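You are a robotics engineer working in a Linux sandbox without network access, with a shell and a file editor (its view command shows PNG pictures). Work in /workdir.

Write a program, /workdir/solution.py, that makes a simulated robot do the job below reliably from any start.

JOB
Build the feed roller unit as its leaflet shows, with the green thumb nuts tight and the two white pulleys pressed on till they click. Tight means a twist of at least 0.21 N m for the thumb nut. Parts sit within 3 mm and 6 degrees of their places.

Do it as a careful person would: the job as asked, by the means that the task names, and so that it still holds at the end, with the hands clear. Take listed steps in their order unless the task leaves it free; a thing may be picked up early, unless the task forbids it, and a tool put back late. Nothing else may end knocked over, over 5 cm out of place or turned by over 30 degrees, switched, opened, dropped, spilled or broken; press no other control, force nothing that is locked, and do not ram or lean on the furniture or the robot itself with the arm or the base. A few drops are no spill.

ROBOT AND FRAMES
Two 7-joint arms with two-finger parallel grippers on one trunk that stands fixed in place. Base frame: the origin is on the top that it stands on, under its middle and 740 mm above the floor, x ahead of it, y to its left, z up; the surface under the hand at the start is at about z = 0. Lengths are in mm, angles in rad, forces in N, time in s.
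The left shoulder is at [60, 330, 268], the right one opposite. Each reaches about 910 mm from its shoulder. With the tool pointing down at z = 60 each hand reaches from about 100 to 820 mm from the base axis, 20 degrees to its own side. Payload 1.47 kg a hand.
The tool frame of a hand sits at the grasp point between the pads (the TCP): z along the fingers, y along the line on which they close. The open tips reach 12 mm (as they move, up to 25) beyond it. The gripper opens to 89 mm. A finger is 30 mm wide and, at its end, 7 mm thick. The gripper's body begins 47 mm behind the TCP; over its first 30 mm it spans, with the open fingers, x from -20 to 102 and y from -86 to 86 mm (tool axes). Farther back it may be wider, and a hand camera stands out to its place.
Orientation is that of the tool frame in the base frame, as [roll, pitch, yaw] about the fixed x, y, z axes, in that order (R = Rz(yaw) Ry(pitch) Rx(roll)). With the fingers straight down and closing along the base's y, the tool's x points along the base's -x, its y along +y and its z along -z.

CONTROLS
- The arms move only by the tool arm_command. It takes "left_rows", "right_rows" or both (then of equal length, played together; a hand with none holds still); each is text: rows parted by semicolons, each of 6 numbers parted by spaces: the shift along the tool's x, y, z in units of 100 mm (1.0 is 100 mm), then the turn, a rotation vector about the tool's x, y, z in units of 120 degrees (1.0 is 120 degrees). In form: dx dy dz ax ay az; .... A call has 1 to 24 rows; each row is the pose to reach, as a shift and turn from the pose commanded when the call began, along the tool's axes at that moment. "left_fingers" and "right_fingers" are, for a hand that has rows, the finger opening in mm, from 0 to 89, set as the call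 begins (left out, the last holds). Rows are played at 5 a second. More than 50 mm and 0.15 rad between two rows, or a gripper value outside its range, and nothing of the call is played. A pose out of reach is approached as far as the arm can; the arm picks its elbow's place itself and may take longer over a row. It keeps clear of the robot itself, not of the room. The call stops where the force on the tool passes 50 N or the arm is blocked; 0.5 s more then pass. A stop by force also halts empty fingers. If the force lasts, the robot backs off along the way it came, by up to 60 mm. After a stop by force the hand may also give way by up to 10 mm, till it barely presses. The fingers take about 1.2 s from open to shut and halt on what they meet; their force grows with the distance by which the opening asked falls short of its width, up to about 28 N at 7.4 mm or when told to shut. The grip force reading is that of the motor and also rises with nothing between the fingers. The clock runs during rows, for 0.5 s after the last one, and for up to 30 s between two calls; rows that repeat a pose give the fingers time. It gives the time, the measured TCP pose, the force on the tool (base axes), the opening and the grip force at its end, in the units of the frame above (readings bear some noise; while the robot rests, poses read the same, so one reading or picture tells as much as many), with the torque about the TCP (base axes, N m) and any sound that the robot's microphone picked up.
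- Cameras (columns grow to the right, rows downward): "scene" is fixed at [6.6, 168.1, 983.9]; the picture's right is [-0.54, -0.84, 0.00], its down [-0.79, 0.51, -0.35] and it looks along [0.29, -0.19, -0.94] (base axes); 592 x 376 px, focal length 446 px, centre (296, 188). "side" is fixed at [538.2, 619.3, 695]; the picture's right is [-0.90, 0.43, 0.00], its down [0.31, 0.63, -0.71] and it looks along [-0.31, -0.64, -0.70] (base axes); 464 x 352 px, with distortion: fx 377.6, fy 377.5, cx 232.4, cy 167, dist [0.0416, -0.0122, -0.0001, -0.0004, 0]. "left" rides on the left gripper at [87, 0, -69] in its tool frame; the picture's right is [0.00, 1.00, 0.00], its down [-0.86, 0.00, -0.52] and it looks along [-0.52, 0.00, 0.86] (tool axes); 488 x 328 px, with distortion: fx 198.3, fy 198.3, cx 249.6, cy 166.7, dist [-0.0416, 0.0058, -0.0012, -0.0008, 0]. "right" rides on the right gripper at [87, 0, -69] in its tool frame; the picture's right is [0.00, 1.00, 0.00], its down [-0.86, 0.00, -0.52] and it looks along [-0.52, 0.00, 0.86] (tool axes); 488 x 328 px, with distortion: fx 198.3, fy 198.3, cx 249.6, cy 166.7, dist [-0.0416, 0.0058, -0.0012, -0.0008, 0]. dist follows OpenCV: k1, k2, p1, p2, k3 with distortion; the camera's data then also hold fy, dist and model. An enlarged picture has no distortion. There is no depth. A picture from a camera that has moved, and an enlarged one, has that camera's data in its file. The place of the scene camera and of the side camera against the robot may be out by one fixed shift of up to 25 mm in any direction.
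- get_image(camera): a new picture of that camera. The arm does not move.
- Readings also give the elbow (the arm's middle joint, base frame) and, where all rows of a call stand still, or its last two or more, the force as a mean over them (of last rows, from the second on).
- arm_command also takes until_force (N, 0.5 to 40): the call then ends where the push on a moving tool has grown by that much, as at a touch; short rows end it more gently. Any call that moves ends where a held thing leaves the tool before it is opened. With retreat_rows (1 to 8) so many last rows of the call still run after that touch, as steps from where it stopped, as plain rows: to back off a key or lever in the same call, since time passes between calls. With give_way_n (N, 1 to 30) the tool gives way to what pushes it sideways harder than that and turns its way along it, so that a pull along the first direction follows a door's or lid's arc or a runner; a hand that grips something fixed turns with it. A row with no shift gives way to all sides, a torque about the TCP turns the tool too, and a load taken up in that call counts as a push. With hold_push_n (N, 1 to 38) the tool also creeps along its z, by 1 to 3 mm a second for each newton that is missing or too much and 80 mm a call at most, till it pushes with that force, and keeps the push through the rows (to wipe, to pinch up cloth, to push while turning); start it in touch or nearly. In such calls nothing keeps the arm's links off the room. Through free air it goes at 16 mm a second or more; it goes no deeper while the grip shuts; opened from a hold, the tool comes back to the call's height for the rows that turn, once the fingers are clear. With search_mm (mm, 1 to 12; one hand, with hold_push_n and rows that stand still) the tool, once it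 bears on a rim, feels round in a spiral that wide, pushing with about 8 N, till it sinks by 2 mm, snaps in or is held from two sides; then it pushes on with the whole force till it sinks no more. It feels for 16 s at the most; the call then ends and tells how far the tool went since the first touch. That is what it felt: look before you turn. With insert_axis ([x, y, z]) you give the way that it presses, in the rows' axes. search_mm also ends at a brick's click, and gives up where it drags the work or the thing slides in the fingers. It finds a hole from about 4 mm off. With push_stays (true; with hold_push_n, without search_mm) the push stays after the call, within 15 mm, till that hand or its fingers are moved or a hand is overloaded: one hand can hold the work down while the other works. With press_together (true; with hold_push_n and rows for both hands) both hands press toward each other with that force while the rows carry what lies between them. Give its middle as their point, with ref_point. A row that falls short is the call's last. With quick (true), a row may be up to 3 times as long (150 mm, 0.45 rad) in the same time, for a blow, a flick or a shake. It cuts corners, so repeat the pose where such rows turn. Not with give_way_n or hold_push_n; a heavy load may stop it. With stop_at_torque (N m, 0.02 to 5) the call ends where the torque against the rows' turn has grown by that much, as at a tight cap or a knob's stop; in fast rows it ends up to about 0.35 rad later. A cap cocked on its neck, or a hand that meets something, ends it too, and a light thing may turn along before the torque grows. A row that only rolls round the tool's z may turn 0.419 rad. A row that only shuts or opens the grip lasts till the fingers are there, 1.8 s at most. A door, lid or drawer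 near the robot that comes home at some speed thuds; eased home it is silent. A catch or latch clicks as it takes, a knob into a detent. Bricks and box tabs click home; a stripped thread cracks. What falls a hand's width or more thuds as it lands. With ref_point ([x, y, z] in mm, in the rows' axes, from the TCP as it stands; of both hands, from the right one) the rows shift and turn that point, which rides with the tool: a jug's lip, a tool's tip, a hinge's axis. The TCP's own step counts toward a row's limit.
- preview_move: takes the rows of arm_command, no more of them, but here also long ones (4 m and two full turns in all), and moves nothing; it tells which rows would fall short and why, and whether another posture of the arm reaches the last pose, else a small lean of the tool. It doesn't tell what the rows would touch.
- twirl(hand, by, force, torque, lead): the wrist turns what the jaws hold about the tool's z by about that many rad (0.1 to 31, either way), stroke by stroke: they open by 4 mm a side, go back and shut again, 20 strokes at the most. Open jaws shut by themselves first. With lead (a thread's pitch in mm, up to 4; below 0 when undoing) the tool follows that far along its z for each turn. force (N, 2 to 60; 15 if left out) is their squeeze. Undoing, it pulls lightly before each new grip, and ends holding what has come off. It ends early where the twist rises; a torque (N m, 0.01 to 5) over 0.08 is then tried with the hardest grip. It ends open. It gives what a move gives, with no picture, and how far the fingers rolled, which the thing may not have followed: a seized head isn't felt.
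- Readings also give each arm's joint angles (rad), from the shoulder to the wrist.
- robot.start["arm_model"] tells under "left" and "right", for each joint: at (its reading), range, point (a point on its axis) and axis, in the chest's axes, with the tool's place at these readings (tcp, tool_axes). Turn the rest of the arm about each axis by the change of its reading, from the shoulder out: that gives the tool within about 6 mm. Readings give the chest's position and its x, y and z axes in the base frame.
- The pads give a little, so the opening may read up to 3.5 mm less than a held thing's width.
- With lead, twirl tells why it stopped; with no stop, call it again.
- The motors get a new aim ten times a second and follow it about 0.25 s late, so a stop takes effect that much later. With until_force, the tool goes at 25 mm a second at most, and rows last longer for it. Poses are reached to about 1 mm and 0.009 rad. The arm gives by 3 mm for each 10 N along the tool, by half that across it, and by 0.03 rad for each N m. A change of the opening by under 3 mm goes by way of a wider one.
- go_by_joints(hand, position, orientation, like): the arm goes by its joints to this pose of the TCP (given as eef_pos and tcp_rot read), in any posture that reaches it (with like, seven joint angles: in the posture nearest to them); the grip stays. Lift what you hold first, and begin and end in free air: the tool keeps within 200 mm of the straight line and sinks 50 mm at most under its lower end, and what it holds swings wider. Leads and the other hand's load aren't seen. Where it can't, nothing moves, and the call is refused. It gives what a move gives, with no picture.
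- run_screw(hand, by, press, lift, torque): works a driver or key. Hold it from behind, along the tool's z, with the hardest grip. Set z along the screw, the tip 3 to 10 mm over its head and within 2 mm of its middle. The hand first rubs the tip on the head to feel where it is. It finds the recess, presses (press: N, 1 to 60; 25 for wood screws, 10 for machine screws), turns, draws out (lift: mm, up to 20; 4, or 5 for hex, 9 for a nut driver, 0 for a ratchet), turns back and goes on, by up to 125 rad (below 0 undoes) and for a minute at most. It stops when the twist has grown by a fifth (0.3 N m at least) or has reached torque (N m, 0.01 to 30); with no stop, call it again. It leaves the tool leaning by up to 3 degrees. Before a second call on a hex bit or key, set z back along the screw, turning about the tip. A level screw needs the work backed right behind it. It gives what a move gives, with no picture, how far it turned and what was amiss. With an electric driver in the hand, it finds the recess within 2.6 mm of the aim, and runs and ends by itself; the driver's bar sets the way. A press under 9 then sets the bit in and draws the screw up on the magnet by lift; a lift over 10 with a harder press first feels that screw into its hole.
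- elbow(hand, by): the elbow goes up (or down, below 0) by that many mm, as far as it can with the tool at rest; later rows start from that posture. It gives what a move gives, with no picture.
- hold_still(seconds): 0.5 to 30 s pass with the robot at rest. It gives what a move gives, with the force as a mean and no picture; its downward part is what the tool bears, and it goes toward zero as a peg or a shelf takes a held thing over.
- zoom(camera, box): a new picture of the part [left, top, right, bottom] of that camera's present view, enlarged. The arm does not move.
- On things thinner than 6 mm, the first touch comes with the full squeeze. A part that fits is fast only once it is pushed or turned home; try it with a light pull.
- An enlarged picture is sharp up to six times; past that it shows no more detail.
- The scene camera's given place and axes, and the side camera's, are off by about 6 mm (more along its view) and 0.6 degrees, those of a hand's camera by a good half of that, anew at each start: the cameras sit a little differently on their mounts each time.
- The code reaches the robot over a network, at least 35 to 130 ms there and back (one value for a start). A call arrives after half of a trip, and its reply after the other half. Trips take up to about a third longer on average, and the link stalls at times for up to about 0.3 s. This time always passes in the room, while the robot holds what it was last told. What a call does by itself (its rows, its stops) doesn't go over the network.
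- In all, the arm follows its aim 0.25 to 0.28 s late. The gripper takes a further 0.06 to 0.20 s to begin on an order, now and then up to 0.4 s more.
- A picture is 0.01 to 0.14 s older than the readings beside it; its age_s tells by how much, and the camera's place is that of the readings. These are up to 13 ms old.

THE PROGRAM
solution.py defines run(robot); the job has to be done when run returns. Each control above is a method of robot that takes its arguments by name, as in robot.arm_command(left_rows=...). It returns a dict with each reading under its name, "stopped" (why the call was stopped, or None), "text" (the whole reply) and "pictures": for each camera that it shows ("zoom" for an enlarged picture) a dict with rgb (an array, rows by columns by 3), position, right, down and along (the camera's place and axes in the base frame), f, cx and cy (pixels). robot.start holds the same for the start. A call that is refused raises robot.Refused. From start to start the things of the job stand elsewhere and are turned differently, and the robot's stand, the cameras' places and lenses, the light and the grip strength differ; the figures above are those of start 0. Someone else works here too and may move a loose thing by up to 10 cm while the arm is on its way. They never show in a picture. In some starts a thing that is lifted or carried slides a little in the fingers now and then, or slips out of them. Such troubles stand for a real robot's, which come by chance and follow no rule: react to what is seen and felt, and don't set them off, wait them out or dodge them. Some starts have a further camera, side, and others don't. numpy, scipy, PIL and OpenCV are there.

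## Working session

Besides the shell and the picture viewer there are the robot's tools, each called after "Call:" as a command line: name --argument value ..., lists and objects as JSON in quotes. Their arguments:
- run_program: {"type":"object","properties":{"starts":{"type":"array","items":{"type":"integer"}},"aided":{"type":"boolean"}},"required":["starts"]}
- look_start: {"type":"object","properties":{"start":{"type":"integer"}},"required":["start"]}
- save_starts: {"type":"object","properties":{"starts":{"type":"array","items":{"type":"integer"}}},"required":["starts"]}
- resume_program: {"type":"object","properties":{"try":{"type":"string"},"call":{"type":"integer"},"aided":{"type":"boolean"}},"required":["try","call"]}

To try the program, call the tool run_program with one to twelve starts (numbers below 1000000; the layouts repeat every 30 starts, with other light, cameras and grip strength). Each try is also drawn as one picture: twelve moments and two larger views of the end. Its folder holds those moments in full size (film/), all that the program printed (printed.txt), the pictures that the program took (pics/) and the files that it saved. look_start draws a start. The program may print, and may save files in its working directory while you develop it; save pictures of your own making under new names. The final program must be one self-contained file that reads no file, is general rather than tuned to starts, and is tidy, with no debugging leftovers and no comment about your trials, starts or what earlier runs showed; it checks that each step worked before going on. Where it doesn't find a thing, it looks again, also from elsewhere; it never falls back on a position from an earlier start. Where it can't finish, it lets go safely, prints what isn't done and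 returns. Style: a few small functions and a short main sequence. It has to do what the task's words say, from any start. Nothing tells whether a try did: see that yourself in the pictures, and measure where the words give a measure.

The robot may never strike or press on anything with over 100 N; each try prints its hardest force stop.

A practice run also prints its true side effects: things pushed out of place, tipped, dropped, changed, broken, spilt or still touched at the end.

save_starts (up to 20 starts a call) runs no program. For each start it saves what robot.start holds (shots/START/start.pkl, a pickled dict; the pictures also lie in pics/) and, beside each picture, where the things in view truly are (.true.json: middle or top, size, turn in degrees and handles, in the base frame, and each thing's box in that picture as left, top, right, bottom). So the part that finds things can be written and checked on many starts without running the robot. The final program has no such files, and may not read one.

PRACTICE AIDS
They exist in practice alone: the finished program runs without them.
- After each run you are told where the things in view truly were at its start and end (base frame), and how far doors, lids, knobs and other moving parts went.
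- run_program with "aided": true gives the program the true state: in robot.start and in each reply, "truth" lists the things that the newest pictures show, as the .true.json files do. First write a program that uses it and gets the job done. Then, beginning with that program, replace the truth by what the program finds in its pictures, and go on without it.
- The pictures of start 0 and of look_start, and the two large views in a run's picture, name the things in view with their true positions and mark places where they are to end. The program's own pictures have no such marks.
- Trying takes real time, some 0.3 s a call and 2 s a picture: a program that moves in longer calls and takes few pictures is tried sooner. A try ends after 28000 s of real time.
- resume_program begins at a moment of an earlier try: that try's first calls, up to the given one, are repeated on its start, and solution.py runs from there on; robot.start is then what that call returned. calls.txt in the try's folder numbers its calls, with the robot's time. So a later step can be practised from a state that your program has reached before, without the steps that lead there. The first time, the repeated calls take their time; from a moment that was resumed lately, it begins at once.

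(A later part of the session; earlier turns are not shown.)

```bash
cd /workdir; cat src/35_find.py src/40_arm.py
```

```text
# ------------------------------------------------------------ finding things

def ground_map(height):
    """The bench as a grid of points 2 mm apart at that height; x runs down the rows."""
    x, y = np.meshgrid(np.arange(-150, 760, 2.0), np.arange(-1000, 1100, 2.0), indexing="ij")
    return np.dstack([x, y, np.full_like(x, height)])


def peaks(image, floor, size):
    """The pixels (column, row) that pass the floor and top their surroundings."""
    tops = (image > floor) & (image == cv2.dilate(image, np.ones((size, size))))
    return cv2.connectedComponentsWithStats(cv2.dilate(tops.astype(np.uint8), np.ones((5, 5))))[3][1:]


def overhead(views, height):
    """The survey pictures pieced together, as if seen from far above."""
    points = ground_map(height)
    rgb, least = np.zeros(points.shape, np.float32), np.full(points.shape[:2], 0.99)
    for view in views:
        offside = np.abs(2 * view.project(points) / view.rgb.shape[1::-1] - 1).max(-1)
        rgb[offside < least] = view.colour(points)[offside < least]
        least = np.minimum(least, offside)
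    picture = dict(rgb=rgb, f=5e4, cx=0.5, cy=0.5, position=points[0, 0] + 1e5 * Z, right=Y, down=X, along=-Z)
    return View(picture, 1e5, np.zeros(6), np.ones(3))


def plates(views, shape, near=None):
    """Where plates of that outline and colour lie, the likeliest first."""
    view, points, (length, width, _) = overhead(views, shape.length), ground_map(shape.length), shape.size
    coloured = suits(view.tint(points), shape) & (near is None or apart(points, near) < 450)
    share = cv2.GaussianBlur(coloured.astype(np.float32), (0, 0), width / 6)
    shifts, fits = grid(spread(length / 3, 2), spread(length / 3, 2), [0]), []
    for place in view.on_plane(peaks(share, 0.3, 41), shape.length):
        poses = [Pose(place * (1, 1, 0.5), spin(Z * yaw)) for yaw in np.arange(0, np.pi, 7 / length)]
        for _, pose, score in scan([view], shape, poses, shifts)[:3]:
            fits.append(Fit(shape, pose, score * view.likeness(shape, pose)))
    return [fit for fit in distinct(fits, 140) if fit.score > 0.3]


def leaflets(views):
    """The sloping leaflets as blocks, each told by the long white margin at its foot."""
    points = ground_map(0.0)
    found = np.zeros(points.shape[:2], np.uint8)
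    for view in views:
        tint = view.tint(points).astype(np.float32)
        light = cv2.blur(tint[..., 2], (5, 1))
        white = view.shows(points) & (np.abs(tint[..., :2]) < 0.18).all(-1)
        found |= white & np.roll(white, 3, 0) & (light > np.roll(light, 3, 0) + 0.22)
    found = cv2.morphologyEx(found, cv2.MORPH_OPEN, np.ones((1, 15)))
    found = cv2.morphologyEx(found, cv2.MORPH_CLOSE, np.ones((3, 25)))
    blocks = []
    _, _, boxes, middles = cv2.connectedComponentsWithStats(found)
    for (column, _, width, _, _), (_, row) in zip(boxes[1:], middles[1:]):
        foot = points[int(row), column + width // 2] - 4 * X
        if foot[0] > 300 and width > 150 and all(block.gap(foot) > 0 for block in blocks):
            blocks.append(Block(foot + 95 * X, (95, width + 2), 0.0, slope=1.45))
    return blocks


def salience(view):
    """How much each pixel stands out from nearly all that lies a small part's size away."""
    image = np.sqrt(cv2.medianBlur(view.rgb, 11).astype(np.float32))
    around = [cv2.warpAffine(image, np.c_[np.eye(2), shift], image.shape[1::-1], borderMode=cv2.BORDER_REPLICATE)
              for shift in circle(24 * view.f / view.eye[2], 0, 16)[:, :2]]
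    return cv2.GaussianBlur(np.sort(np.linalg.norm(around - image, axis=-1), axis=0)[2], (0, 0), 6)


def sightings(view, shapes, area, solids):
    """The turned parts that a survey picture seems to show in the area, other than where it shows known solids."""
    striking, fits = salience(view), []
    for pixel in peaks(striking, 1.0, 15):
        ray = view.on_plane(pixel, np.arange(6.0, 260, 4)[:, None])
        if area.offsets(ray[1])[0] > 0 or any(block.gap(ray).min() < 2 for block in solids):
            continue
        strength = min(1, cv2.getRectSubPix(striking, (1, 1), pixel).item() / 2.5)
        for shape in shapes:
            for tilts, reach in (((0,) if shape.reversible else (0, 180), 13), ((90,), 13 if shape.long else 5)):
                shifts = grid(spread(reach, 0.8), spread(reach, 0.8), [0.0])
                if suits(view.tint(ray[1] + shifts[None]), shape).mean() > 0.1:
                    poses = [pose.moved(view.on_plane(pixel, spot[2]) - spot)
                             for pose in resting(shape, (0, 0), PAD.length / 2, tilts, 60 if shape.long else 24)
                             for spot in pose.carry(Z * spread(shape.length / 2, 22)[:, None])]
                    _, pose, score = scan([view], shape, poses, shifts)[0]
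                    fits.append(Fit(shape, pose, score * strength * view.likeness(shape, pose)))
    return [fit for fit in fits if fit.score > 0.15]


def settle(views, shape, pose, give):
    """The fit nearest to a rough pose, which may turn by about give."""
    for reach in (4, 1.6):
        pose = scan(views, shape, [pose], grid(*[spread(reach, reach / 4)] * 3))[0].pose
    for _ in range(2):
        _, pose, score = refine(views, shape, pose, (2, 2, 2, give, give, give))
    sunk = max(0, shape.depth(pose.R) - pose.p[2] - 3)
    return Fit(shape, pose, score * max(view.likeness(shape, pose) for view in views) - give / 5 - sunk / 20)


def identify(views, shape, hint, toppled):
    """Fits of the part to close views of a hint: standing on either end, or else toppled."""
    shifts, fits = grid(spread(16, 0.8), spread(16, 0.8), spread(4, 1.3)), []
    if max(suits(view.tint(hint.p + shifts[None, ::7]), shape).mean() for view in views) < 0.05:
        return fits
    slants = (15, 30, 45, 65) + (() if shape.reversible else (115, 150, 165))
    kinds = [((90,), max(60, 2 * int(shape.length)), 0.1), (slants, 24, 0.15)]
    for tilts, turns, give in kinds if toppled else [((0,) if shape.reversible else (0, 180), 1, 0.01)]:
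        poses = [pose for support in (1, 9, 17)[:3 - toppled] for pose in resting(shape, hint.p, support, tilts, turns)]
        fits += [settle(views, shape, fit.pose, give) for fit in scan(views, shape, poses, shifts)[:12]]
    return fits


def identify_plate(views, shape, hint):
    shifts = grid(spread(16, 0.8), spread(16, 0.8), np.arange(-1, 12, 1.5))
    poses = [Pose(hint.p, spin(Z * turn) @ hint.R) for turn in spread(0.1, 0.015)]
    return [settle(views, shape, fit.pose, 0.05) for fit in scan(views, shape, poses, shifts)[:5]]


def best(fits):
    return max(fits, key=lambda fit: fit.score, default=Fit(None, None, 0.0))


def distinct(fits, distance=15.0):
    """The best fit at each place, the best first."""
    kept = []
    for fit in sorted(fits, key=lambda fit: -fit.score):
        if all(apart(fit.pose.p, other.pose.p) > distance for other in kept):
            kept.append(fit)
    return kept
# --------------------------------------------------------------------- arm

class Trouble(Exception):
    """A step went wrong in a way that calls for another look and another try."""


def tip_reach(width):
    """How far the finger tips stand beyond the TCP at that opening."""
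    return np.sqrt(56.3 ** 2 - ((width - 17) / 2) ** 2) - 31.0


@lru_cache(maxsize=None)
def gripper(width, spacing=7):
    """Points on the gripper's and wrist's surface, in the tool frame."""
    tip, w = tip_reach(width), width / 2
    boxes = [((-15, w, tip - 42), (15, w + 7, tip), 1), ((-9, w + 7, tip - 47), (9, w + 13, tip - 11), 1),
             ((-16, w + 7, -47), (16, w + 24, tip - 43), 1), ((-16, w + 24, -60), (16, w + 38, tip - 53), 1),
             ((-16, w + 38, -85), (16, w / 1.5 + 57, -38), 1), ((-20, 0, -120), (32, 52, -47), 1),
             ((-57, 0, -118), (-33, 22, -82), 1), ((32, 0, -120), (80, 17, -88), 1),
             ((70, 0, -97), (108, 17, -66), 1), ((-42, 0, -310), (42, 48, -120), 3)]
    points = []
    for low, high, coarse in boxes:
        inside = grid(*(np.linspace(a, b, int((b - a) / spacing / coarse) + 2) for a, b in zip(low, high)))
        points.append(inside[((inside == low) & [True, False, True] | (inside == high)).any(1)
                             | (inside[:, 1] == w)])
    return np.vstack([np.vstack(points), np.vstack(points) * (1, -1, 1)])


class Arm:
    """One arm with its gripper and camera."""

    def __init__(self, robot, side):
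        self.robot, self.side = robot, side
        self.sign = 1 if side == "left" else -1
        self.shoulder = np.array([60.0, 330.0 * self.sign, 268.0])
        self.note(robot.start)
        self.lens = robot.start["pictures"][side]
        self.mount = self.pose.inverse() @ camera_pose(self.lens)
        self.error, self.grey, self.base = np.zeros(6), np.ones(3), None

    def note(self, reply, aim=None):
        """Takes in a reply's readings; the aim stands unless the tool was held back from it."""
        names = ("eef_pos", "tcp_rot", "force", "wrist_torque", "grip_width")
        place, angles, self.force, self.torque, self.width = (np.array(reply[f"{self.side}_{n}"]) for n in names)
        self.pose = Pose(place, Rotation.from_euler("xyz", angles).as_matrix())
        self.arrived = aim is not None and not reply["stopped"] and np.linalg.norm(aim.p - place) < 7
        self.aim = aim if self.arrived else self.pose
        return reply

    def command(self, poses, fingers=None, **options):
        rows = [np.r_[step.p / 100, turn_between(np.eye(3), step.R) / (120 * DEG)]
                for step in (self.aim.inverse() @ pose for pose in poses)]
        options[self.side + "_rows"] = "; ".join(" ".join(f"{value:.5f}" for value in row) for row in rows)
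        if fingers is not None:
            options[self.side + "_fingers"] = float(fingers)
        return self.note(self.robot.arm_command(**options), None if "hold_push_n" in options else poses[-1])

    def move(self, target, step=30.0, **options):
        """Goes straight to the target; tells whether it got there."""
        while True:
            shift, turn = target.p - self.aim.p, turn_between(self.aim.R, target.R)
            count = int(max(np.linalg.norm(shift) / step, np.linalg.norm(turn) / 0.13)) + 1
            self.command([Pose(self.aim.p + shift * k / count, spin(turn * k / count) @ self.aim.R)
                          for k in range(1, min(count, 24) + 1)], **options)
            if count <= 24 or not self.arrived:
                return self.arrived

    def shift(self, by, step=30.0, **options):
        return self.move(self.aim.moved(by), step, **options)

    def grip(self, width):
        return self.command([self.aim], fingers=width)

    def feel(self, push, reach):
        """Presses straight down and feels round for the way in."""
        return self.command([self.aim], hold_push_n=push, search_mm=reach, insert_axis=(-self.aim.R[2]).tolist())

    def twirl(self, **options):
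        return self.note(self.robot.twirl(hand=self.side, **options))

    def posture(self, pose):
        """Joint angles for the pose with the elbow up and the arm in one plane."""
        wrist = pose.p - 247 * pose.axis - self.shoulder
        azimuth, out = bearing(wrist), np.hypot(*wrist[:2]) - 76
        bend = np.arccos(np.clip((out ** 2 + wrist[2] ** 2 - 297.7 ** 2 - 351.2 ** 2) / (2 * 297.7 * 351.2), -0.92, 1))
        lift = np.arctan2(out, wrist[2]) - np.arctan2(351.2 * np.sin(bend), 297.7 + 351.2 * np.cos(bend)) - 0.178
        fold = bend + 0.401
        nod = np.pi - lift - fold - np.arcsin(pose.axis @ heading(azimuth))
        roll = wrap(bearing(pose.R[:, 1]) + np.pi / 2 - azimuth)
        return np.array([-self.sign * azimuth, lift, 0, fold, 0, nod, self.sign * roll])

    def strain(self, pose):
        """How awkward the pose is for the arm; infinite if it is out of reach."""
        wrist = pose.p - 247 * pose.axis - self.shoulder
        out = np.hypot(*wrist[:2])
        span = np.hypot(out - 76, wrist[2])
        first, *_, nod, roll = self.posture(pose)
        if out < 130 or not 150 < span < 632 or abs(roll) > 2.85 or abs(first) > 2.6 or not -1.0 < nod < 2.6:
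            return np.inf
        return max(0, 260 - out) / 50 + max(0, span - 570) / 40 + max(0, abs(roll) - 2.0)

    def swing(self, target):
        """Goes to the target by the joints; tells whether it could."""
        angles = Rotation.from_matrix(target.R).as_euler("xyz")
        try:
            self.note(self.robot.go_by_joints(hand=self.side, position=target.p.tolist(), orientation=angles.tolist(),
                                              like=self.posture(target).tolist()), target)
        except self.robot.Refused:
            return False
        return self.arrived

    def look(self, point, size):
        """An enlarged picture, about size mm high at the point."""
        x, y, depth = (self.pose @ self.mount).inverse().carry(point)
        half = np.clip(size / depth * self.lens["f"] / 2, 27, 164) * np.array([488 / 328, 1])
        bent = 1 + self.lens["dist"][0] * (x * x + y * y) / depth ** 2
        middle = np.array([self.lens["cx"], self.lens["cy"]]) + self.lens["f"] * bent * np.array([x, y]) / depth
        middle = middle.clip(half, np.array([488, 328]) - half)
        box = np.r_[middle - half, middle + half].round().astype(int).tolist()
        return View(self.robot.zoom(camera=self.side, box=box)["pictures"]["zoom"], depth, self.error, self.grey)

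    def sights(self, eye, point):
        """Tool poses that put the camera at eye with the point in clear view, each with a cost."""
        options = []
        for yaw, pitch in product(range(0, 360, 15), range(-24, 40, 12)):
            R = pointing_down(yaw * DEG, pitch * DEG)
            x, y, z = unit(point - eye) @ R
            offside = np.hypot(np.arctan2(-x, z) / DEG - 17, np.arcsin(y) / DEG / 2) / 8
            pose = Pose(eye - R @ self.mount.p, R)
            if offside < 2 and self.strain(pose) < np.inf:
                turn = np.linalg.norm(turn_between(self.aim.R, R))
                options.append((offside ** 2 + abs(pitch) / 30 + 0.4 * turn + self.strain(pose), pose))
        return options
```

```bash
cd /workdir; cat src/45_grasp.py src/50_bench.py
```

```text
# ----------------------------------------------------------- planning grips

SHOULDERS = np.array([(60.0, 330.0, 262.0), (60.0, -330.0, 262.0)])
ROBOT_BLOCKS = [Block((0, 0), (0, 0), 46, radius=52), Block((15, 0), (40, 35), 102),
                Block((0, 0), (0, 0), 2000, radius=30),
                *(Block(shoulder, (0, 0), 14, radius=65) for shoulder in SHOULDERS),
                *(Block(shoulder, (0, 0), 260, radius=55) for shoulder in SHOULDERS)]
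SPARE = 8

Grip = namedtuple("Grip", "cost arm tool held pitch")


def crowding(poses, points, blocks):
    """For each tool pose, a cost for the nearness of its points to things; infinite if they may touch."""
    clouds = np.array([pose.carry(points) for pose in poses], np.float32)
    middle, lowest = poses[0].p, clouds[..., 2].min(0)
    reach = apart(clouds, middle).max(0) + 20
    gaps = [2 * clouds[..., 2].min(1)]
    gaps += [np.linalg.norm(clouds - shoulder, axis=-1).min(1) - 108 for shoulder in SHOULDERS
             if apart(shoulder, middle) < reach.max() + 108]
    for block in blocks:
        near = (reach > block.offsets(middle)[0]) & (lowest < block.top + 300 * block.slope + 10)
        if near.any():
            gaps.append(block.gap(clouds[:, near]).min(1))
    gaps = np.array(gaps)
    return np.where(gaps < 1.5, np.inf, 10 / gaps.clip(1.5, 20) - 0.5).sum(0)


@lru_cache(maxsize=None)
def holds(shape, pitch):
    """The part's possible poses in the shut fingers, its axis pitched by so many degrees, with a cost for each."""
    R, tip, (low, high) = spin(Y * pitch * DEG) @ FLIP, tip_reach(shape.width), shape.waist
    waist = Z * np.arange(low + 0.25, high, 0.5)[:, None]
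    anchor = R @ Z * (high - min((high - low) / 2, 12))
    enough = 20 if shape.long else min(10, 0.6 * (high - low))
    options = []
    flat = isinstance(shape, Plate)
    sideways = range(-36, 37, 9) if flat else range(-24, 25, 3) if pitch else [0]
    for x, depth in product(sideways, range(-12, 24, 2 if pitch and not flat else 1)):
        held = Pose(np.array([x, 0, tip - depth]) - anchor, R)
        along, _, down = held.carry(waist).T - [[x * flat], [0], [0]]
        inside = (np.minimum(15 - np.abs(along), tip - down) / 4).clip(0, 1) * (down > tip - 40)
        if inside.sum() > 5 and held.carry(shape.corners)[:, 2].min() > -42:
            under_foot = -shape.length / 2 - held.inverse().carry(grid([-15, 15], [0], [tip]))[:, 2].min()
            drop = max(0, under_foot + 2) if abs(pitch) < 75 else 0
            off_middle = abs(np.average(along, weights=inside) + x * flat)
            options.append((8 / min(inside.sum() / 2, enough) + depth / 50 + off_middle / 20 + (drop / 3) ** 2, held))
    return sorted(options, key=lambda option: option[0])[:60]


def grips(part, arms, blocks, pitches):
    """Ways for the arms to take hold of the part where it rests, the best first."""
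    shape, hand, options = part.shape, gripper(part.shape.width + SPARE), []
    tips = grid([-15, -5, 5, 15], np.outer([-1, 1], (shape.width + SPARE) / 2 + np.array([0, 7])).ravel(),
                [tip_reach(shape.width)])
    for end, roll, pitch in product([np.eye(3), FLIP][:1 + shape.reversible], shape.rolls, pitches):
        costs, helds = zip(*holds(shape, pitch))
        R = part.pose.R @ end @ spin(Z * roll) @ helds[0].R.T
        if R[2, 2] > -0.4 or abs(R[2, 1]) > 0.55:
            continue
        tools = [Pose(part.pose.p - R @ held.p, R) for held in helds]
        costs = costs + crowding(tools, tips, blocks)
        k = costs.argmin()
        cost = costs[k] + 3 * R[2, 1] ** 2 + 2 * (1 + R[2, 2]) + crowding([tools[k]], hand, blocks)[0] / 2
        options += [Grip(cost + arm.strain(tools[k]), arm, tools[k], helds[k], pitch) for arm in arms]
    return sorted((grip for grip in options if grip.cost < np.inf), key=lambda grip: grip.cost)


def deliveries(shape, held, seat, blocks, most_drop):
    """Tool poses from which the held part can be let go at its seat or a little over it, each with a cost."""
    options, opening = [], shape.width + SPARE
    drops = np.r_[0:min(most_drop, 4), 4:most_drop + 1:3]
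    for roll in shape.rolls:
        turned = spin(Z * roll) @ seat.R
        tools = [Pose(seat.p + Z * drop, turned) @ held.inverse() for drop in drops]
        if tools[0].R[2, 2] < -0.3:
            costs = crowding(tools, gripper(opening), blocks) / 2 + drops / 4
            options.append((costs.min() + 2 * (1 + tools[0].R[2, 2]), tools[costs.argmin()]))
    return options


def easiest(arm, options):
    """The tool poses that the arm can take, with what they cost it, the best first."""
    options = [(cost + arm.strain(tool), tool) for cost, tool in options]
    return sorted((option for option in options if option[0] < np.inf), key=lambda option: option[0])

# ------------------------------------------------------------------- bench

SURVEY = [(400, 850), (130, 760), (400, 600), (60, 520), (400, 350), (190, 330), (400, 110), (110, 130)]
TALL_THINGS = Block((300, 0), (300, 1000), 200)


def without(fits, fit):
    return [other for other in fits if other is not fit]


class Bench:
    """The arms, what is known to stand around them, and safe ways of moving and looking."""

    def __init__(self, robot):
        self.arms, self.active = [Arm(robot, "left"), Arm(robot, "right")], None
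        self.base, self.fixtures = None, [TALL_THINGS]
        self.loose, self.fitted, self.hints, self.refuted = [], [], [], []

    def blocks(self, but=None):
        fits = without(self.loose + self.fitted + self.hints, but)
        return self.fixtures + [fit.shape.block(fit.pose) for fit in fits]

    def safe_height(self, arm, target, load):
        """The height of the TCP at which the hand and its load clear everything on the way."""
        ends = [pose.p - arm.shoulder for pose in (arm.aim, target)]
        way = [arm.shoulder * LEVEL + radius * heading(azimuth) for radius, azimuth in
               np.linspace(*[(np.hypot(*end[:2]), bearing(end)) for end in ends], 12)]
        points = np.vstack([gripper(89, 60), gripper(17, 60), *load])
        points = np.vstack([points @ pose.R.T for pose in (arm.aim, target)])
        points = np.vstack([points @ spin(Z * k * np.pi / 5) for k in range(10)]) + np.array(way)[:, None]
        height = 100 - points[..., 2].min()
        for beside, over in (block.offsets(points) for block in self.blocks()):
            height = max(height, 30 - over[beside < 35].min(initial=np.inf))
        return height

    def travel(self, arm, target, load=()):
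        """Rises, swings over and comes down to the target; tells whether the arm got there."""
        if self.active not in (None, arm):
            self.park(self.active)
        self.active = arm
        height = self.safe_height(arm, target, load)
        if arm.aim.p[2] < height - 5 and not arm.shift(Z * (height - arm.aim.p[2])):
            return False
        above = target.moved(Z * max(height - target.p[2], 0))
        return arm.swing(above) and (height <= target.p[2] or arm.move(target, 20))

    def park(self, arm):
        if arm.aim.p[2] < 330:
            arm.shift(Z * (330 - arm.aim.p[2]))
        self.active = None
        if not arm.swing(Pose(np.array([130.0, 680.0 * arm.sign, 400.0]), pointing_down(1.4 * arm.sign))):
            raise Trouble(f"the {arm.side} arm cannot get out of the way")

    def ready_arms(self):
        return [arm for arm in self.arms if arm.base is not None]

    def handiest(self, place):
        """The arm that looks best at that place."""
        return min(self.ready_arms(), key=lambda arm: abs(apart(place, arm.shoulder) - 420) - 60 * (arm is self.active))

    def clear_sights(self, arm, eye, point):
        options = arm.sights(eye, point)
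        if not options:
            return []
        near = crowding([pose for _, pose in options], gripper(89, 20), self.blocks() + ROBOT_BLOCKS)
        return [option for option, cost in zip(options, near) if cost < 0.5]

    def observe(self, arm, point, offset, size):
        """A picture of the point from about that offset, or from the nearest place that the arm can take."""
        for k in range(6):
            eye = point + offset + Z * 15 * k
            out = (eye - arm.shoulder) * LEVEL
            eye += unit(out) * np.clip(450 - np.linalg.norm(out), -45 * k, 45 * k)
            for _, pose in sorted(self.clear_sights(arm, eye, point), key=lambda option: option[0])[:2]:
                if self.travel(arm, pose):
                    return [arm.look(point, size)]
        return []

    def overlook(self, arm, place, offset=0.0):
        """A survey picture of the bench round that place."""
        out = (place - arm.shoulder) * LEVEL
        away = np.linalg.norm(out)
        return self.observe(arm, place, offset + Z * 500 + unit(out) * (np.clip(away, 330, 560) - away), 380)

    def calibrate(self, arm):
        """Views the base plate in as many different ways as the arm allows, and fits the camera to them."""
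        middle = self.base.p
        eyes = [middle + Z * 280 + 140 * heading(k * np.pi / 4) for k in range(8)] + [middle + Z * 290]
        poses = [pose for eye in eyes for _, pose in self.clear_sights(arm, eye, middle) if arm.strain(pose) < 1.5]
        if len(poses) < 20:
            return
        traits = np.array([np.r_[pose.R[:, 0], 2 * pose.axis, 3 * unit((pose @ arm.mount).inverse().carry(middle))]
                           for pose in poses])
        novelty, chosen = np.linalg.norm(traits - traits.mean(0), axis=1), []
        for _ in range(9):
            chosen.append(poses[novelty.argmax()])
            likeness = np.linalg.norm(traits - traits[novelty.argmax()], axis=1)
            novelty = np.minimum(novelty + 9 * (len(chosen) == 1), likeness)
        chosen.sort(key=lambda pose: arm.posture(pose)[6])
        views = [arm.look(middle, 190) for pose in chosen if self.travel(arm, pose)]
        if len(views) > 5:
            error, fit = calibrate(views, self.base)
            if fit.score > 0.45:
                arm.error, arm.base, self.base = error, fit.pose, fit.pose

    def survey(self, offset):
        """Maps the bench, calibrates the cameras and takes stock of the parts."""
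        tiles = {}
        for arm in self.arms:
            tiles[arm] = sum((self.overlook(arm, np.array([x, y * arm.sign, 0.0]), offset) for x, y in SURVEY), [])
            arm.grey = bench_colour(tiles[arm])
            for view in tiles[arm]:
                view.grey = arm.grey
        views = sum(tiles.values(), [])
        self.base = best(plates(views, BASE)).pose
        if self.base is None:
            raise Trouble("the base plate is not to be seen")
        boards = leaflets(views)
        self.fixtures = boards + [Block(self.base.p + 60 * X, (130, 330), 142)]
        for arm in self.arms[::-1]:
            self.calibrate(arm)
            for view in tiles[arm]:
                view.correct(arm.error)
        if not self.ready_arms():
            raise Trouble("the base plate cannot be measured")
        pads = [pad.pose for pad in plates(views, PAD, self.base.p)[:2]]
        racks = [rack.pose for rack in plates(views, RACK, self.base.p) if rack.score > 0.55]
        self.fixtures = [*boards, BASE.block(self.base), *map(PAD.block, pads), *map(RACK.block, racks),
                         *(Block(rack.p, (31, 31), 55, bearing(rack.R[:, 0])) for rack in racks),
                         *(Block(self.base.carry(X * x), (0, 0), STUD_TOP, radius=4) for x in ON_STUDS)]
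        self.follow(self.corner_hints(pads))
        self.follow(self.hints_in(views, 370))

    # ------------------------------------------------------- keeping stock

    def corner_hints(self, pads):
        """The long parts stand in corners of the pads, the shafts on the side of the base plate."""
        hints = []
        for pad, x, y in product(pads, (-90, 90), (-56, 56)):
            corner = pad.carry(np.array([x, y, PAD.length / 2]))
            shape = SHAFT if abs(corner[1] - self.base.p[1]) < abs(pad.p[1] - self.base.p[1]) else PILLAR
            hints.append(Fit(shape, Pose(corner + Z * shape.length / 2, np.eye(3)), corner[0] / 1000))
        return hints

    def missing(self):
        return KIT - Counter(fit.shape for fit in self.loose + self.fitted)

    def hints_in(self, views, within):
        """What the survey pictures show of the missing parts, that far to each side of the base plate."""
        shapes = [shape for shape in self.missing() if shape is not TOP]
        area = Block((300, self.base.p[1]), (390, within), 0)
        solids = [block for block in self.blocks() + ROBOT_BLOCKS if block.radius or block.slope or block.top > 30]
        hints = distinct([fit for view in views for fit in sightings(view, shapes, area, solids)])
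        return hints + (plates(views, TOP, self.base.p) if views and TOP in self.missing() else [])

    def known(self, fit):
        """Whether that place has been accounted for."""
        others = self.loose + self.fitted + [other for other in self.refuted if other.shape is fit.shape]
        return any(apart(fit.pose.p, other.pose.p) < 9 for other in others if (other.shape is TOP) == (fit.shape is TOP))

    def follow(self, hints):
        """Looks closely at the likeliest hints till nothing is missing or none is left."""
        hints = sorted(hints, key=lambda hint: -hint.score)
        while True:
            hints = [hint for hint in hints if not self.known(hint)]
            self.hints = [hint for shape, count in self.missing().items()
                          for hint in [hint for hint in hints if hint.shape is shape][:count]]
            if not self.hints:
                return
            here = self.active.aim.p if self.active else self.base.p
            hint = min(self.hints, key=lambda hint: (self.handiest(hint.pose.p) is not self.active, apart(hint.pose.p, here)))
            part = self.examine(hint)
            if part and not self.known(part):
                self.loose.append(part)
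                if part.shape is SHAFT and tilt_of(part.pose.axis) < 0.1:
                    self.fixtures.append(Block(part.pose.p, (0, 0), 25, radius=12))
            else:
                self.refuted.append(hint)
            hints = without(hints, hint)

    def examine(self, hint):
        """The missing part that close views show at a hint, if any."""
        place, views = hint.pose.p, []
        arm = self.handiest(place)
        out = unit((place - arm.shoulder) * LEVEL)
        shapes = [shape for shape in self.missing() if shape is not TOP and shape.long == hint.shape.long]
        size = 170 if hint.shape is TOP else max(80, hint.shape.length * (0.9 + 0.3 * np.hypot(*hint.pose.axis[:2])))
        for way, enough in ((np.cross(Z, out), 0.62), (out, 0.5)):
            for side in (1, -1):
                views += self.observe(arm, place, Z * (265 - place[2] / 2) + 75 * side * way, size)
            if len(views) < 2:
                continue
            if hint.shape is TOP:
                part = best(identify_plate(views, TOP, hint.pose))
            else:
                part = best(fit for shape in shapes for toppled in {False, way is out}
                            for fit in identify(views, shape, hint.pose, toppled))
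            if part.score > enough:
                return part
        return None

    def search(self, place):
        """Looks for missing parts, first round that place, then all over and from other sides."""
        spots = [self.base.p * Y + spot for spot in grid([80.0, 390.0], [-400.0, -130.0, 130.0, 400.0], [0.0])]
        spots = [place * LEVEL] + sorted(spots, key=lambda spot: apart(spot, place))
        for offset, within in ((0 * X, 450), (110 * Y, 550), (-110 * Y, 650)):
            faint = []
            for spot in spots:
                if not self.missing():
                    return
                faint += self.hints_in(self.overlook(self.handiest(spot), spot, offset), within)
                self.follow([hint for hint in faint if hint.score > 0.35])
            self.follow(distinct(faint))
            self.refuted = []
```

```bash
cd /workdir; cat src/60_work.py src/70_main.py dev/harness.py
```

```text
# ---------------------------------------------------------------- handling

class Fitter:
    """Takes parts from the bench and fits them to the unit."""

    def __init__(self, bench):
        self.bench, self.failed = bench, []

    def seat(self, arm, step, x):
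        """Where the part belongs, as that arm has measured it."""
        return Pose(arm.base.carry(np.array([x, 0, BASE.length / 2 + step.middle])), arm.base.R)

    def obstacles(self, but=None):
        return self.bench.blocks(but) + ROBOT_BLOCKS

    def grips(self, part, pitches):
        """The ways to take the part, with those that have failed before marked down."""
        def marked(grip):
            like = sum(apart(tool.p, grip.tool.p) < 15 and np.linalg.norm(turn_between(tool.R, grip.tool.R)) < 0.3
                       for arm, tool in self.failed if arm is grip.arm)
            return grip._replace(cost=grip.cost + 4 * like + 0.5 * (grip.arm is not self.bench.active))

        options = grips(part, self.bench.ready_arms(), self.obstacles(part), pitches)
        return sorted(map(marked, options), key=lambda grip: grip.cost)

    def direct_grip(self, part, step, x, pitches):
        """The best grip with which the part can go straight to its seat, if there is one."""
        shape, options, found = part.shape, [], {}
        rise = part.pose.axis[2]
        if (abs(rise) if shape.reversible else rise) < 0.995 and not (shape.long or shape is TOP):
            return None
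        for grip in self.grips(part, pitches):
            key = (grip.arm, *grip.held.p, grip.pitch)
            if key not in found and len(found) < 12:
                ways = deliveries(shape, grip.held, self.seat(grip.arm, step, x), self.obstacles(part), 60)
                found[key] = easiest(grip.arm, ways)
                options += [grip._replace(cost=grip.cost + cost) for cost, _ in found[key][:1]]
        return min(options, key=lambda grip: grip.cost, default=None)

    def free_spots(self, part):
        """Level, roomy places on the bench within easy reach, the best first."""
        spots = self.bench.base.p * Y + grid(np.arange(140.0, 480, 20), np.arange(-320.0, 321, 20), [0.0])
        level, room = np.zeros(len(spots)), np.full(len(spots), 70.0)
        for block in self.obstacles(part):
            beside = block.offsets(spots)[0]
            if block.top < PAD.length + 1:
                inner = block._replace(half=np.subtract(block.half, 30)).offsets(spots)[0] <= 0
                level, beside = np.where(inner, block.top, level), np.where(inner, 70, 2 * beside)
            room = np.minimum(room, beside - min(block.top + 100 * block.slope, 150) / 4)
        reach = np.min([np.abs(apart(spots, arm.shoulder) - 400) for arm in self.bench.ready_arms()], axis=0)
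        cost = (70 - room) / 10 + reach / 150 + apart(spots, self.bench.base.p) / 400
        fits = [Fit(part.shape, Pose(spot + Z * z, np.eye(3)), -c) for spot, z, c, r in zip(spots, level, cost, room) if r > 25]
        return [fit.pose.p for fit in distinct(fits, 70)]

    def neighbours(self, part, within):
        """The other small loose parts that come so near to the part, the nearest first."""
        gaps = [(part.shape.block(part.pose).offsets(other.pose.p)[0] - other.shape.width / 2, other)
                for other in without(self.bench.loose, part) if other.shape not in (TOP, SHAFT)]
        return [other for gap, other in sorted(gaps, key=lambda pair: pair[0]) if gap < within]

    def make_way(self, part):
        """Moves the part, or else one that is in its way, to where it is easy to take."""
        if not any(self.restage(other) for other in [part] * (part.shape not in (TOP, SHAFT)) + self.neighbours(part, 40)):
            raise Trouble(f"there is no way to take the {part.shape.name}")

    def restage(self, part):
        """Stands the part on a free spot, or turns it part of the way up; tells whether there was a way."""
        shape, spots, options = part.shape, self.free_spots(part), []
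        for tilt, pitches in ((0, range(-60, 61, 10)), (90, [p for p in range(-165, 181, 15) if abs(p) > 90])):
            found = set()
            for grip in self.grips(part, pitches):
                key = (grip.arm, *grip.held.p, grip.pitch)
                if key in found or len(found) > 8:
                    continue
                found.add(key)
                R = spin(Y * tilt * DEG * np.sign(grip.pitch))
                near = [spot for spot in spots if 260 < apart(spot, grip.arm.shoulder) < 620]
                for rank, spot in enumerate(near[:2]):
                    seat = Pose(spot + Z * shape.depth(R), R)
                    ways = easiest(grip.arm, deliveries(shape, grip.held, seat, self.obstacles(part), 7))
                    options += [(grip.cost + cost + rank / 2, grip, seat) for cost, _ in ways[:1]]
            if options:
                break
        else:
            return False
        _, grip, seat = min(options, key=lambda option: option[0])
        held = self.take(part, grip)
        self.bring(grip.arm, shape, held, seat, seat.p[2] - shape.depth(seat.R), 7)
        self.let_go(grip.arm, shape)
        self.bench.follow([Fit(shape, seat, 1.0)])
        self.bench.search(seat.p)
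        return True

    def take(self, part, grip):
        """Grips the part and lifts it; gives its pose in the tool frame."""
        arm, shape, tool = grip.arm, part.shape, grip.tool
        self.failed.append((arm, tool))
        up = unit(Z - tool.R[2, 1] * tool.R[:, 1])
        if not self.bench.travel(arm, tool.moved(up * (85 if shape is SHAFT else 50))):
            raise Trouble(f"the {arm.side} arm cannot get over the {shape.name}")
        arm.grip(shape.width + SPARE)
        view = arm.look(part.pose.p, size_of(shape))
        seen = scan([view], shape, [part.pose], grid(spread(4, 0.5), spread(4, 0.5), [0.0]))[0].pose
        seen = refine([view], shape, seen, (2, 2, 0, 0, 0, 0))
        self.bench.loose = without(self.bench.loose, part)
        if seen.score < 0.35:
            raise Trouble(f"the {shape.name} is not where it was")
        tool = tool.moved(seen.pose.p - part.pose.p)
        if arm.move(tool.moved(up * 20), 12, until_force=6):
            arm.move(tool, 5, until_force=6)
        if np.linalg.norm(arm.pose.p - tool.p) > 3.5:
            raise Trouble(f"the fingers met something beside the {shape.name}")
        held = Pose(arm.pose.inverse().carry(tool.carry(grip.held.p)) * (1, 0, 1), grip.held.R)
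        arm.grip(0)
        self.check_hold(arm, shape)
        arm.shift(up * 25, 8)
        self.check_hold(arm, shape)
        self.failed.pop()
        return held

    def check_hold(self, arm, shape):
        if not shape.width - 4.5 < arm.width < shape.width + 2.5:
            raise Trouble(f"the {shape.name} is not in the fingers")

    def in_hand(self, arm, shape, held):
        """Where the part now sits in the fingers."""
        pose = arm.pose @ held
        view = arm.look(pose.p, size_of(shape))
        shifts = grid(spread(4, 0.5), [0.0], spread(6, 1.0)) @ arm.pose.R.T
        fits = [refine([view], shape, pose, (2, 0.5, 0.5, 0.003, 0.03, 0.003), arm.pose.R)]
        slid = scan([view], shape, [pose], shifts)[0].pose
        fits.append(refine([view], shape, slid, (2, 0.5, 2, 0.003, 0.06, 0.003), arm.pose.R))
        fit = fits[fits[1].score > fits[0].score + 0.05]
        return arm.pose.inverse() @ fit.pose if fit.score > 0.4 else held

    def bring(self, arm, shape, held, seat, mouth, most_drop):
        """Carries the held part over its seat and lowers it by touch; gives how far short of the seat it is."""
        ways = easiest(arm, deliveries(shape, held, seat, self.obstacles(), most_drop))
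        clear = mouth - (seat.p[2] - shape.depth(seat.R))
        for _, tool in ways[:4]:
            drop = (tool @ held).p[2] - seat.p[2]
            arrived = self.bench.travel(arm, tool.moved(Z * (clear - drop + 20)), [held.carry(shape.corners)])
            self.check_hold(arm, shape)
            if arrived:
                break
        else:
            raise Trouble(f"the {arm.side} arm cannot bring the {shape.name} to its place")
        goal = Pose(seat.p, (tool @ held).R)
        for attempt in range(3):
            held = self.in_hand(arm, shape, held)
            tool = goal @ held.inverse()
            arm.move(tool.moved(Z * (clear + 4)), 8, until_force=6)
            end = tool.p[2] + (drop if drop else -1.5)
            arm.move(tool.moved(Z * (end - tool.p[2])), 3, until_force=5)
            for _ in range(3):
                self.check_hold(arm, shape)
                before = arm.pose.p[2]
                if shape is NUT or before < tool.p[2] + drop + 2.5 or not clear:
                    return before - tool.p[2]
                arm.feel(10, 3 + attempt)
                if arm.pose.p[2] > before - 1.5:
                    break
                if arm.pose.p[2] > end + 4:
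                    arm.shift(Z * (end - arm.aim.p[2]), 3, until_force=5)
            arm.move(arm.aim.moved(Z * (tool.p[2] + clear + 20 - arm.aim.p[2])), 8)
        raise Trouble(f"the {shape.name} does not go in")

    def let_go(self, arm, shape):
        arm.grip(shape.width + SPARE)
        arm.shift(Z * 30, 10)

    def tighten(self, arm):
        for _ in range(4):
            reply = arm.twirl(by=31, force=15, torque=0.3, lead=1.25)
            print(reply["text"][:300])
            if reply["stopped"]:
                return

    def height_error(self, arm, shape, seat):
        """How far over its seat the part is seen; None if it is not there."""
        views, across = [], unit((seat.R[:, 1]) * np.sign(seat.R[:, 1] @ (arm.shoulder - seat.p)))
        for side in (-1, 1):
            views += self.bench.observe(arm, seat.p, Z * (290 - seat.p[2] / 2) + side * 120 * across, size_of(shape) + 20)
            if views:
                rough = scan(views, shape, [seat], grid(spread(1, 0.5), spread(1, 0.5), np.arange(-4, 30, 0.7)))[0].pose
                fit = refine(views, shape, rough, (0.3, 0.3, 3, 0.005, 0.005, 0.005))
                if fit.score > 0.4:
                    return fit.pose.p[2] - seat.p[2]
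        return None

    def fit(self, step, x):
        """One try at taking a part to its seat."""
        shape, bench = step.shape, self.bench
        parts = [part for part in bench.loose if part.shape is shape]
        if not parts:
            raise Trouble(f"no {shape.name} is to be found")
        options = []
        for pitches in ([0], range(-60, 61, 15))[:1 + (shape.long or shape is TOP)]:
            options = options or [(grip.cost - part.pose.p[2] / 10, part, grip) for part in parts
                                  for grip in [self.direct_grip(part, step, x, pitches)] if grip]
        if not options or shape is TOP and self.neighbours(parts[0], 2):
            self.make_way(max(parts, key=lambda part: part.pose.axis[2]))
            return False
        _, part, grip = min(options, key=lambda option: option[0])
        arm, seat = grip.arm, self.seat(grip.arm, step, x)
        held = self.take(part, grip)
        self.bring(arm, shape, held, seat, seat.p[2] - step.middle + step.mouth, 60)
        if shape is NUT:
            self.tighten(arm)
        if shape is PULLEY:
            arm.shift(-Z * 8, 2, until_force=38)
        self.let_go(arm, shape)
        bench.fitted.append(Fit(shape, seat, 1.0))
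        error = self.height_error(arm, shape, seat)
        print(shape.name, error)
        return True

    def recover(self):
        """Frees the hand and looks for whatever has gone astray."""
        arm = self.bench.active
        place = arm.pose.p
        if arm.width < 60:
            arm.grip(arm.width + 12)
        self.bench.search(place)


def size_of(shape):
    """How much of the scene a close picture of the part should take in."""
    return 130 if shape is TOP else max(60, shape.length)

def run(robot):
    bench = Bench(robot)
    for arm in bench.arms:
        bench.park(arm)
    bench.survey(0 * X)
    fitter = Fitter(bench)
    bench.search(bench.base.p)
    for step in STEPS:
        for x in step.places:
            for _ in range(8):
                try:
                    if fitter.fit(step, x):
                        break
                except Trouble as trouble:
                    print(trouble)
                    fitter.recover()
            else:
                print("not done", step.shape.name)
                return
    for arm in bench.arms:
        bench.park(arm)

# ======================= development harness (not part of the final program)
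import pickle as _pk, time as _tm, traceback as _tb
np.set_printoptions(precision=2, suppress=True, linewidth=220)
_log = None
def log(*a):
    print(*a, file=_log, flush=True)
class _Proxy:
    def __init__(s, robot):
        s._r = robot; s.start = robot.start; s.Refused = robot.Refused; s.n = 0; s.clock = robot.start['clock']
    def __getattr__(s, name):
        f = getattr(s._r, name)
        def call(**k):
            s.n += 1
            a = {q: (v if not q.endswith('_rows') else '%d:%s' % (v.count(';') + 1, np.array(v.split(';')[-1].split(), float) * [100, 100, 100, 120, 120, 120])) for q, v in k.items() if q != 'like'}
            a = {q: (np.array(v) if isinstance(v, list) else round(v, 2) if isinstance(v, float) else v) for q, v in a.items()}
            head = '  #%d %s %s' % (s.n, name, ' '.join('%s=%s' % kv for kv in a.items()))
            try: r = f(**k)
            except s._r.Refused as e:
                log(head, 'REFUSED', str(e)[:200]); raise
            side = k.get('hand') or ('left' if 'left_rows' in k else 'right')
            if side + '_eef_pos' in r and name != 'preview_move':
                s.clock = r.get('clock', s.clock)
                extra = {q: v for q, v in r.items() if q not in s.start and q not in ('truth','stops so far') and 'joints allow' not in q and 'mean force' not in q}
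                log(head, '->', 't%.0f' % s.clock, 'p', r[side + '_eef_pos'], 'F', r[side + '_force'], 'T', r[side + '_wrist_torque'], 'w', r[side + '_grip_width'], r[side + '_finger_force'], (r['stopped'] or '').replace('the force on the tool','F').replace(' (left hand)','').replace(' (right hand)','')[:110], extra or '')
            elif name == 'preview_move': log(head, '->', r['text'][:200].replace('\n', ' '))
            else: log(head)
            return r
        return call
def draw(view, items, name=None):
    im = np.ascontiguousarray(cv2.resize(view.rgb, None, fx=2, fy=2, interpolation=cv2.INTER_CUBIC))
    for shape, pose in items:
        for u, v in view.project(view.trace(shape, pose)[0]):
            if abs(u) < 1e4 and abs(v) < 1e4: cv2.circle(im, (int(round((2 * u + .5) * 8)), int(round((2 * v + .5) * 8))), 10, (255, 0, 255), -1, cv2.LINE_AA, 3)
    if name: cv2.imwrite(name + '.jpg', im[..., ::-1])
    return im
def _fmt(x):
    if isinstance(x, Fit): return 'None' if x.shape is None else '%s %s t%.0f/%.0f s%.2f' % (x.shape.name.split()[-1], x.pose.p.round(1), tilt_of(x.pose.axis) / DEG, bearing(x.pose.axis) / DEG, x.score)
    if isinstance(x, Grip): return 'grip %.1f %s pitch %d tool %s tilt %.0f yaw %.0f held %s' % (x.cost, x.arm.side, x.pitch, x.tool.p.round(1), tilt_of(-x.tool.axis) / DEG, bearing(x.tool.R[:, 0]) / DEG, x.held.p.round(1))
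    if isinstance(x, Pose): return '%s ax%s' % (x.p.round(1), (x.axis / DEG).round(1))
    if isinstance(x, Step): return x.shape.name
    if isinstance(x, (Round, Plate)): return x.name
    if isinstance(x, Arm): return x.side
    if isinstance(x, (float, np.floating)): return '%.2f' % x
    if isinstance(x, list): return '[%s]' % ' | '.join(_fmt(y) for y in x[:30] if not isinstance(y, View))
    return str(x)[:60]
def _wrap(cls, name, pre=False):
    f = getattr(cls, name)
    def g(self, *a, **k):
        if pre: log('>>', name, *map(_fmt, a))
        t = _tm.process_time()
        try: r = f(self, *a, **k)
        except Trouble as e:
            log('!!', name, e); raise
        log('==', name, *([] if pre else map(_fmt, a)), '->', _fmt(r), 'cpu%.0f' % (_tm.process_time() - t), '#%d' % ROBOT.n); return r
    setattr(cls, name, g)
_refine = refine; _LAST = []
def refine(views, shape, pose, *a, **k):
    f = _refine(views, shape, pose, *a, **k); _LAST.append((views, f)); del _LAST[:-400]; return f
def _snap(cls, name, pick):
    f = getattr(cls, name)
    def g(self, *a, **k):
        del _LAST[:]
        try: return f(self, *a, **k)
        finally:
            if _LAST:
                views, fit = pick(_LAST); log('   fits', name, _fmt([x for _, x in _LAST[-3:]]) if name != 'examine' else _fmt(fit))
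                cv2.imwrite('%04d_%s.jpg' % (ROBOT.n, name), cv2.resize(np.hstack([draw(v, [(fit.shape, fit.pose)])[:, 160:816] for v in views]), None, fx=.6, fy=.6, interpolation=cv2.INTER_AREA)[..., ::-1])
    setattr(cls, name, g)
def _state(b):
    return dict(fixtures=[tuple(x) for x in b.fixtures], base=tuple(b.base), active=b.active and b.active.side, **{k: [(f.shape.name, tuple(f.pose), f.score) for f in getattr(b, k)] for k in ('loose', 'fitted')},
                arms=[(a.error, a.grey, a.base and tuple(a.base), tuple(a.mount), {k: a.lens[k] for k in ('f', 'cx', 'cy', 'dist')}) for a in b.arms])
def _hooks():
    for n in ('take', 'in_hand', 'height_error'): _snap(Fitter, n, lambda L: L[-1])
    _snap(Bench, 'examine', lambda L: max([x for x in L if x[0] is L[-1][0]], key=lambda x: x[1].score))
    for n in ('examine', 'hints_in'): _wrap(Bench, n)
    for n in ('search', 'calibrate'): _wrap(Bench, n, True)
    for n in ('direct_grip', 'in_hand', 'height_error'): _wrap(Fitter, n)
    for n in ('take', 'bring', 'restage', 'fit'): _wrap(Fitter, n, True)
    f = Fitter.fit
    def g(self, *a):
        _pk.dump(_state(self.bench), open('state%04d.pkl' % ROBOT.n, 'wb')); return f(self, *a)
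    Fitter.fit = g
_run = run
def run(robot):
    global _log, ROBOT
    _log = open('log.txt', 'w'); ROBOT = _Proxy(robot); t = _tm.time(); _hooks()
    try: _run(ROBOT)
    except Exception:
        log(_tb.format_exc()); print(_tb.format_exc()[-900:])
    print('calls', ROBOT.n, 'clock', ROBOT.clock, 'real %.0f' % (_tm.time() - t))
```

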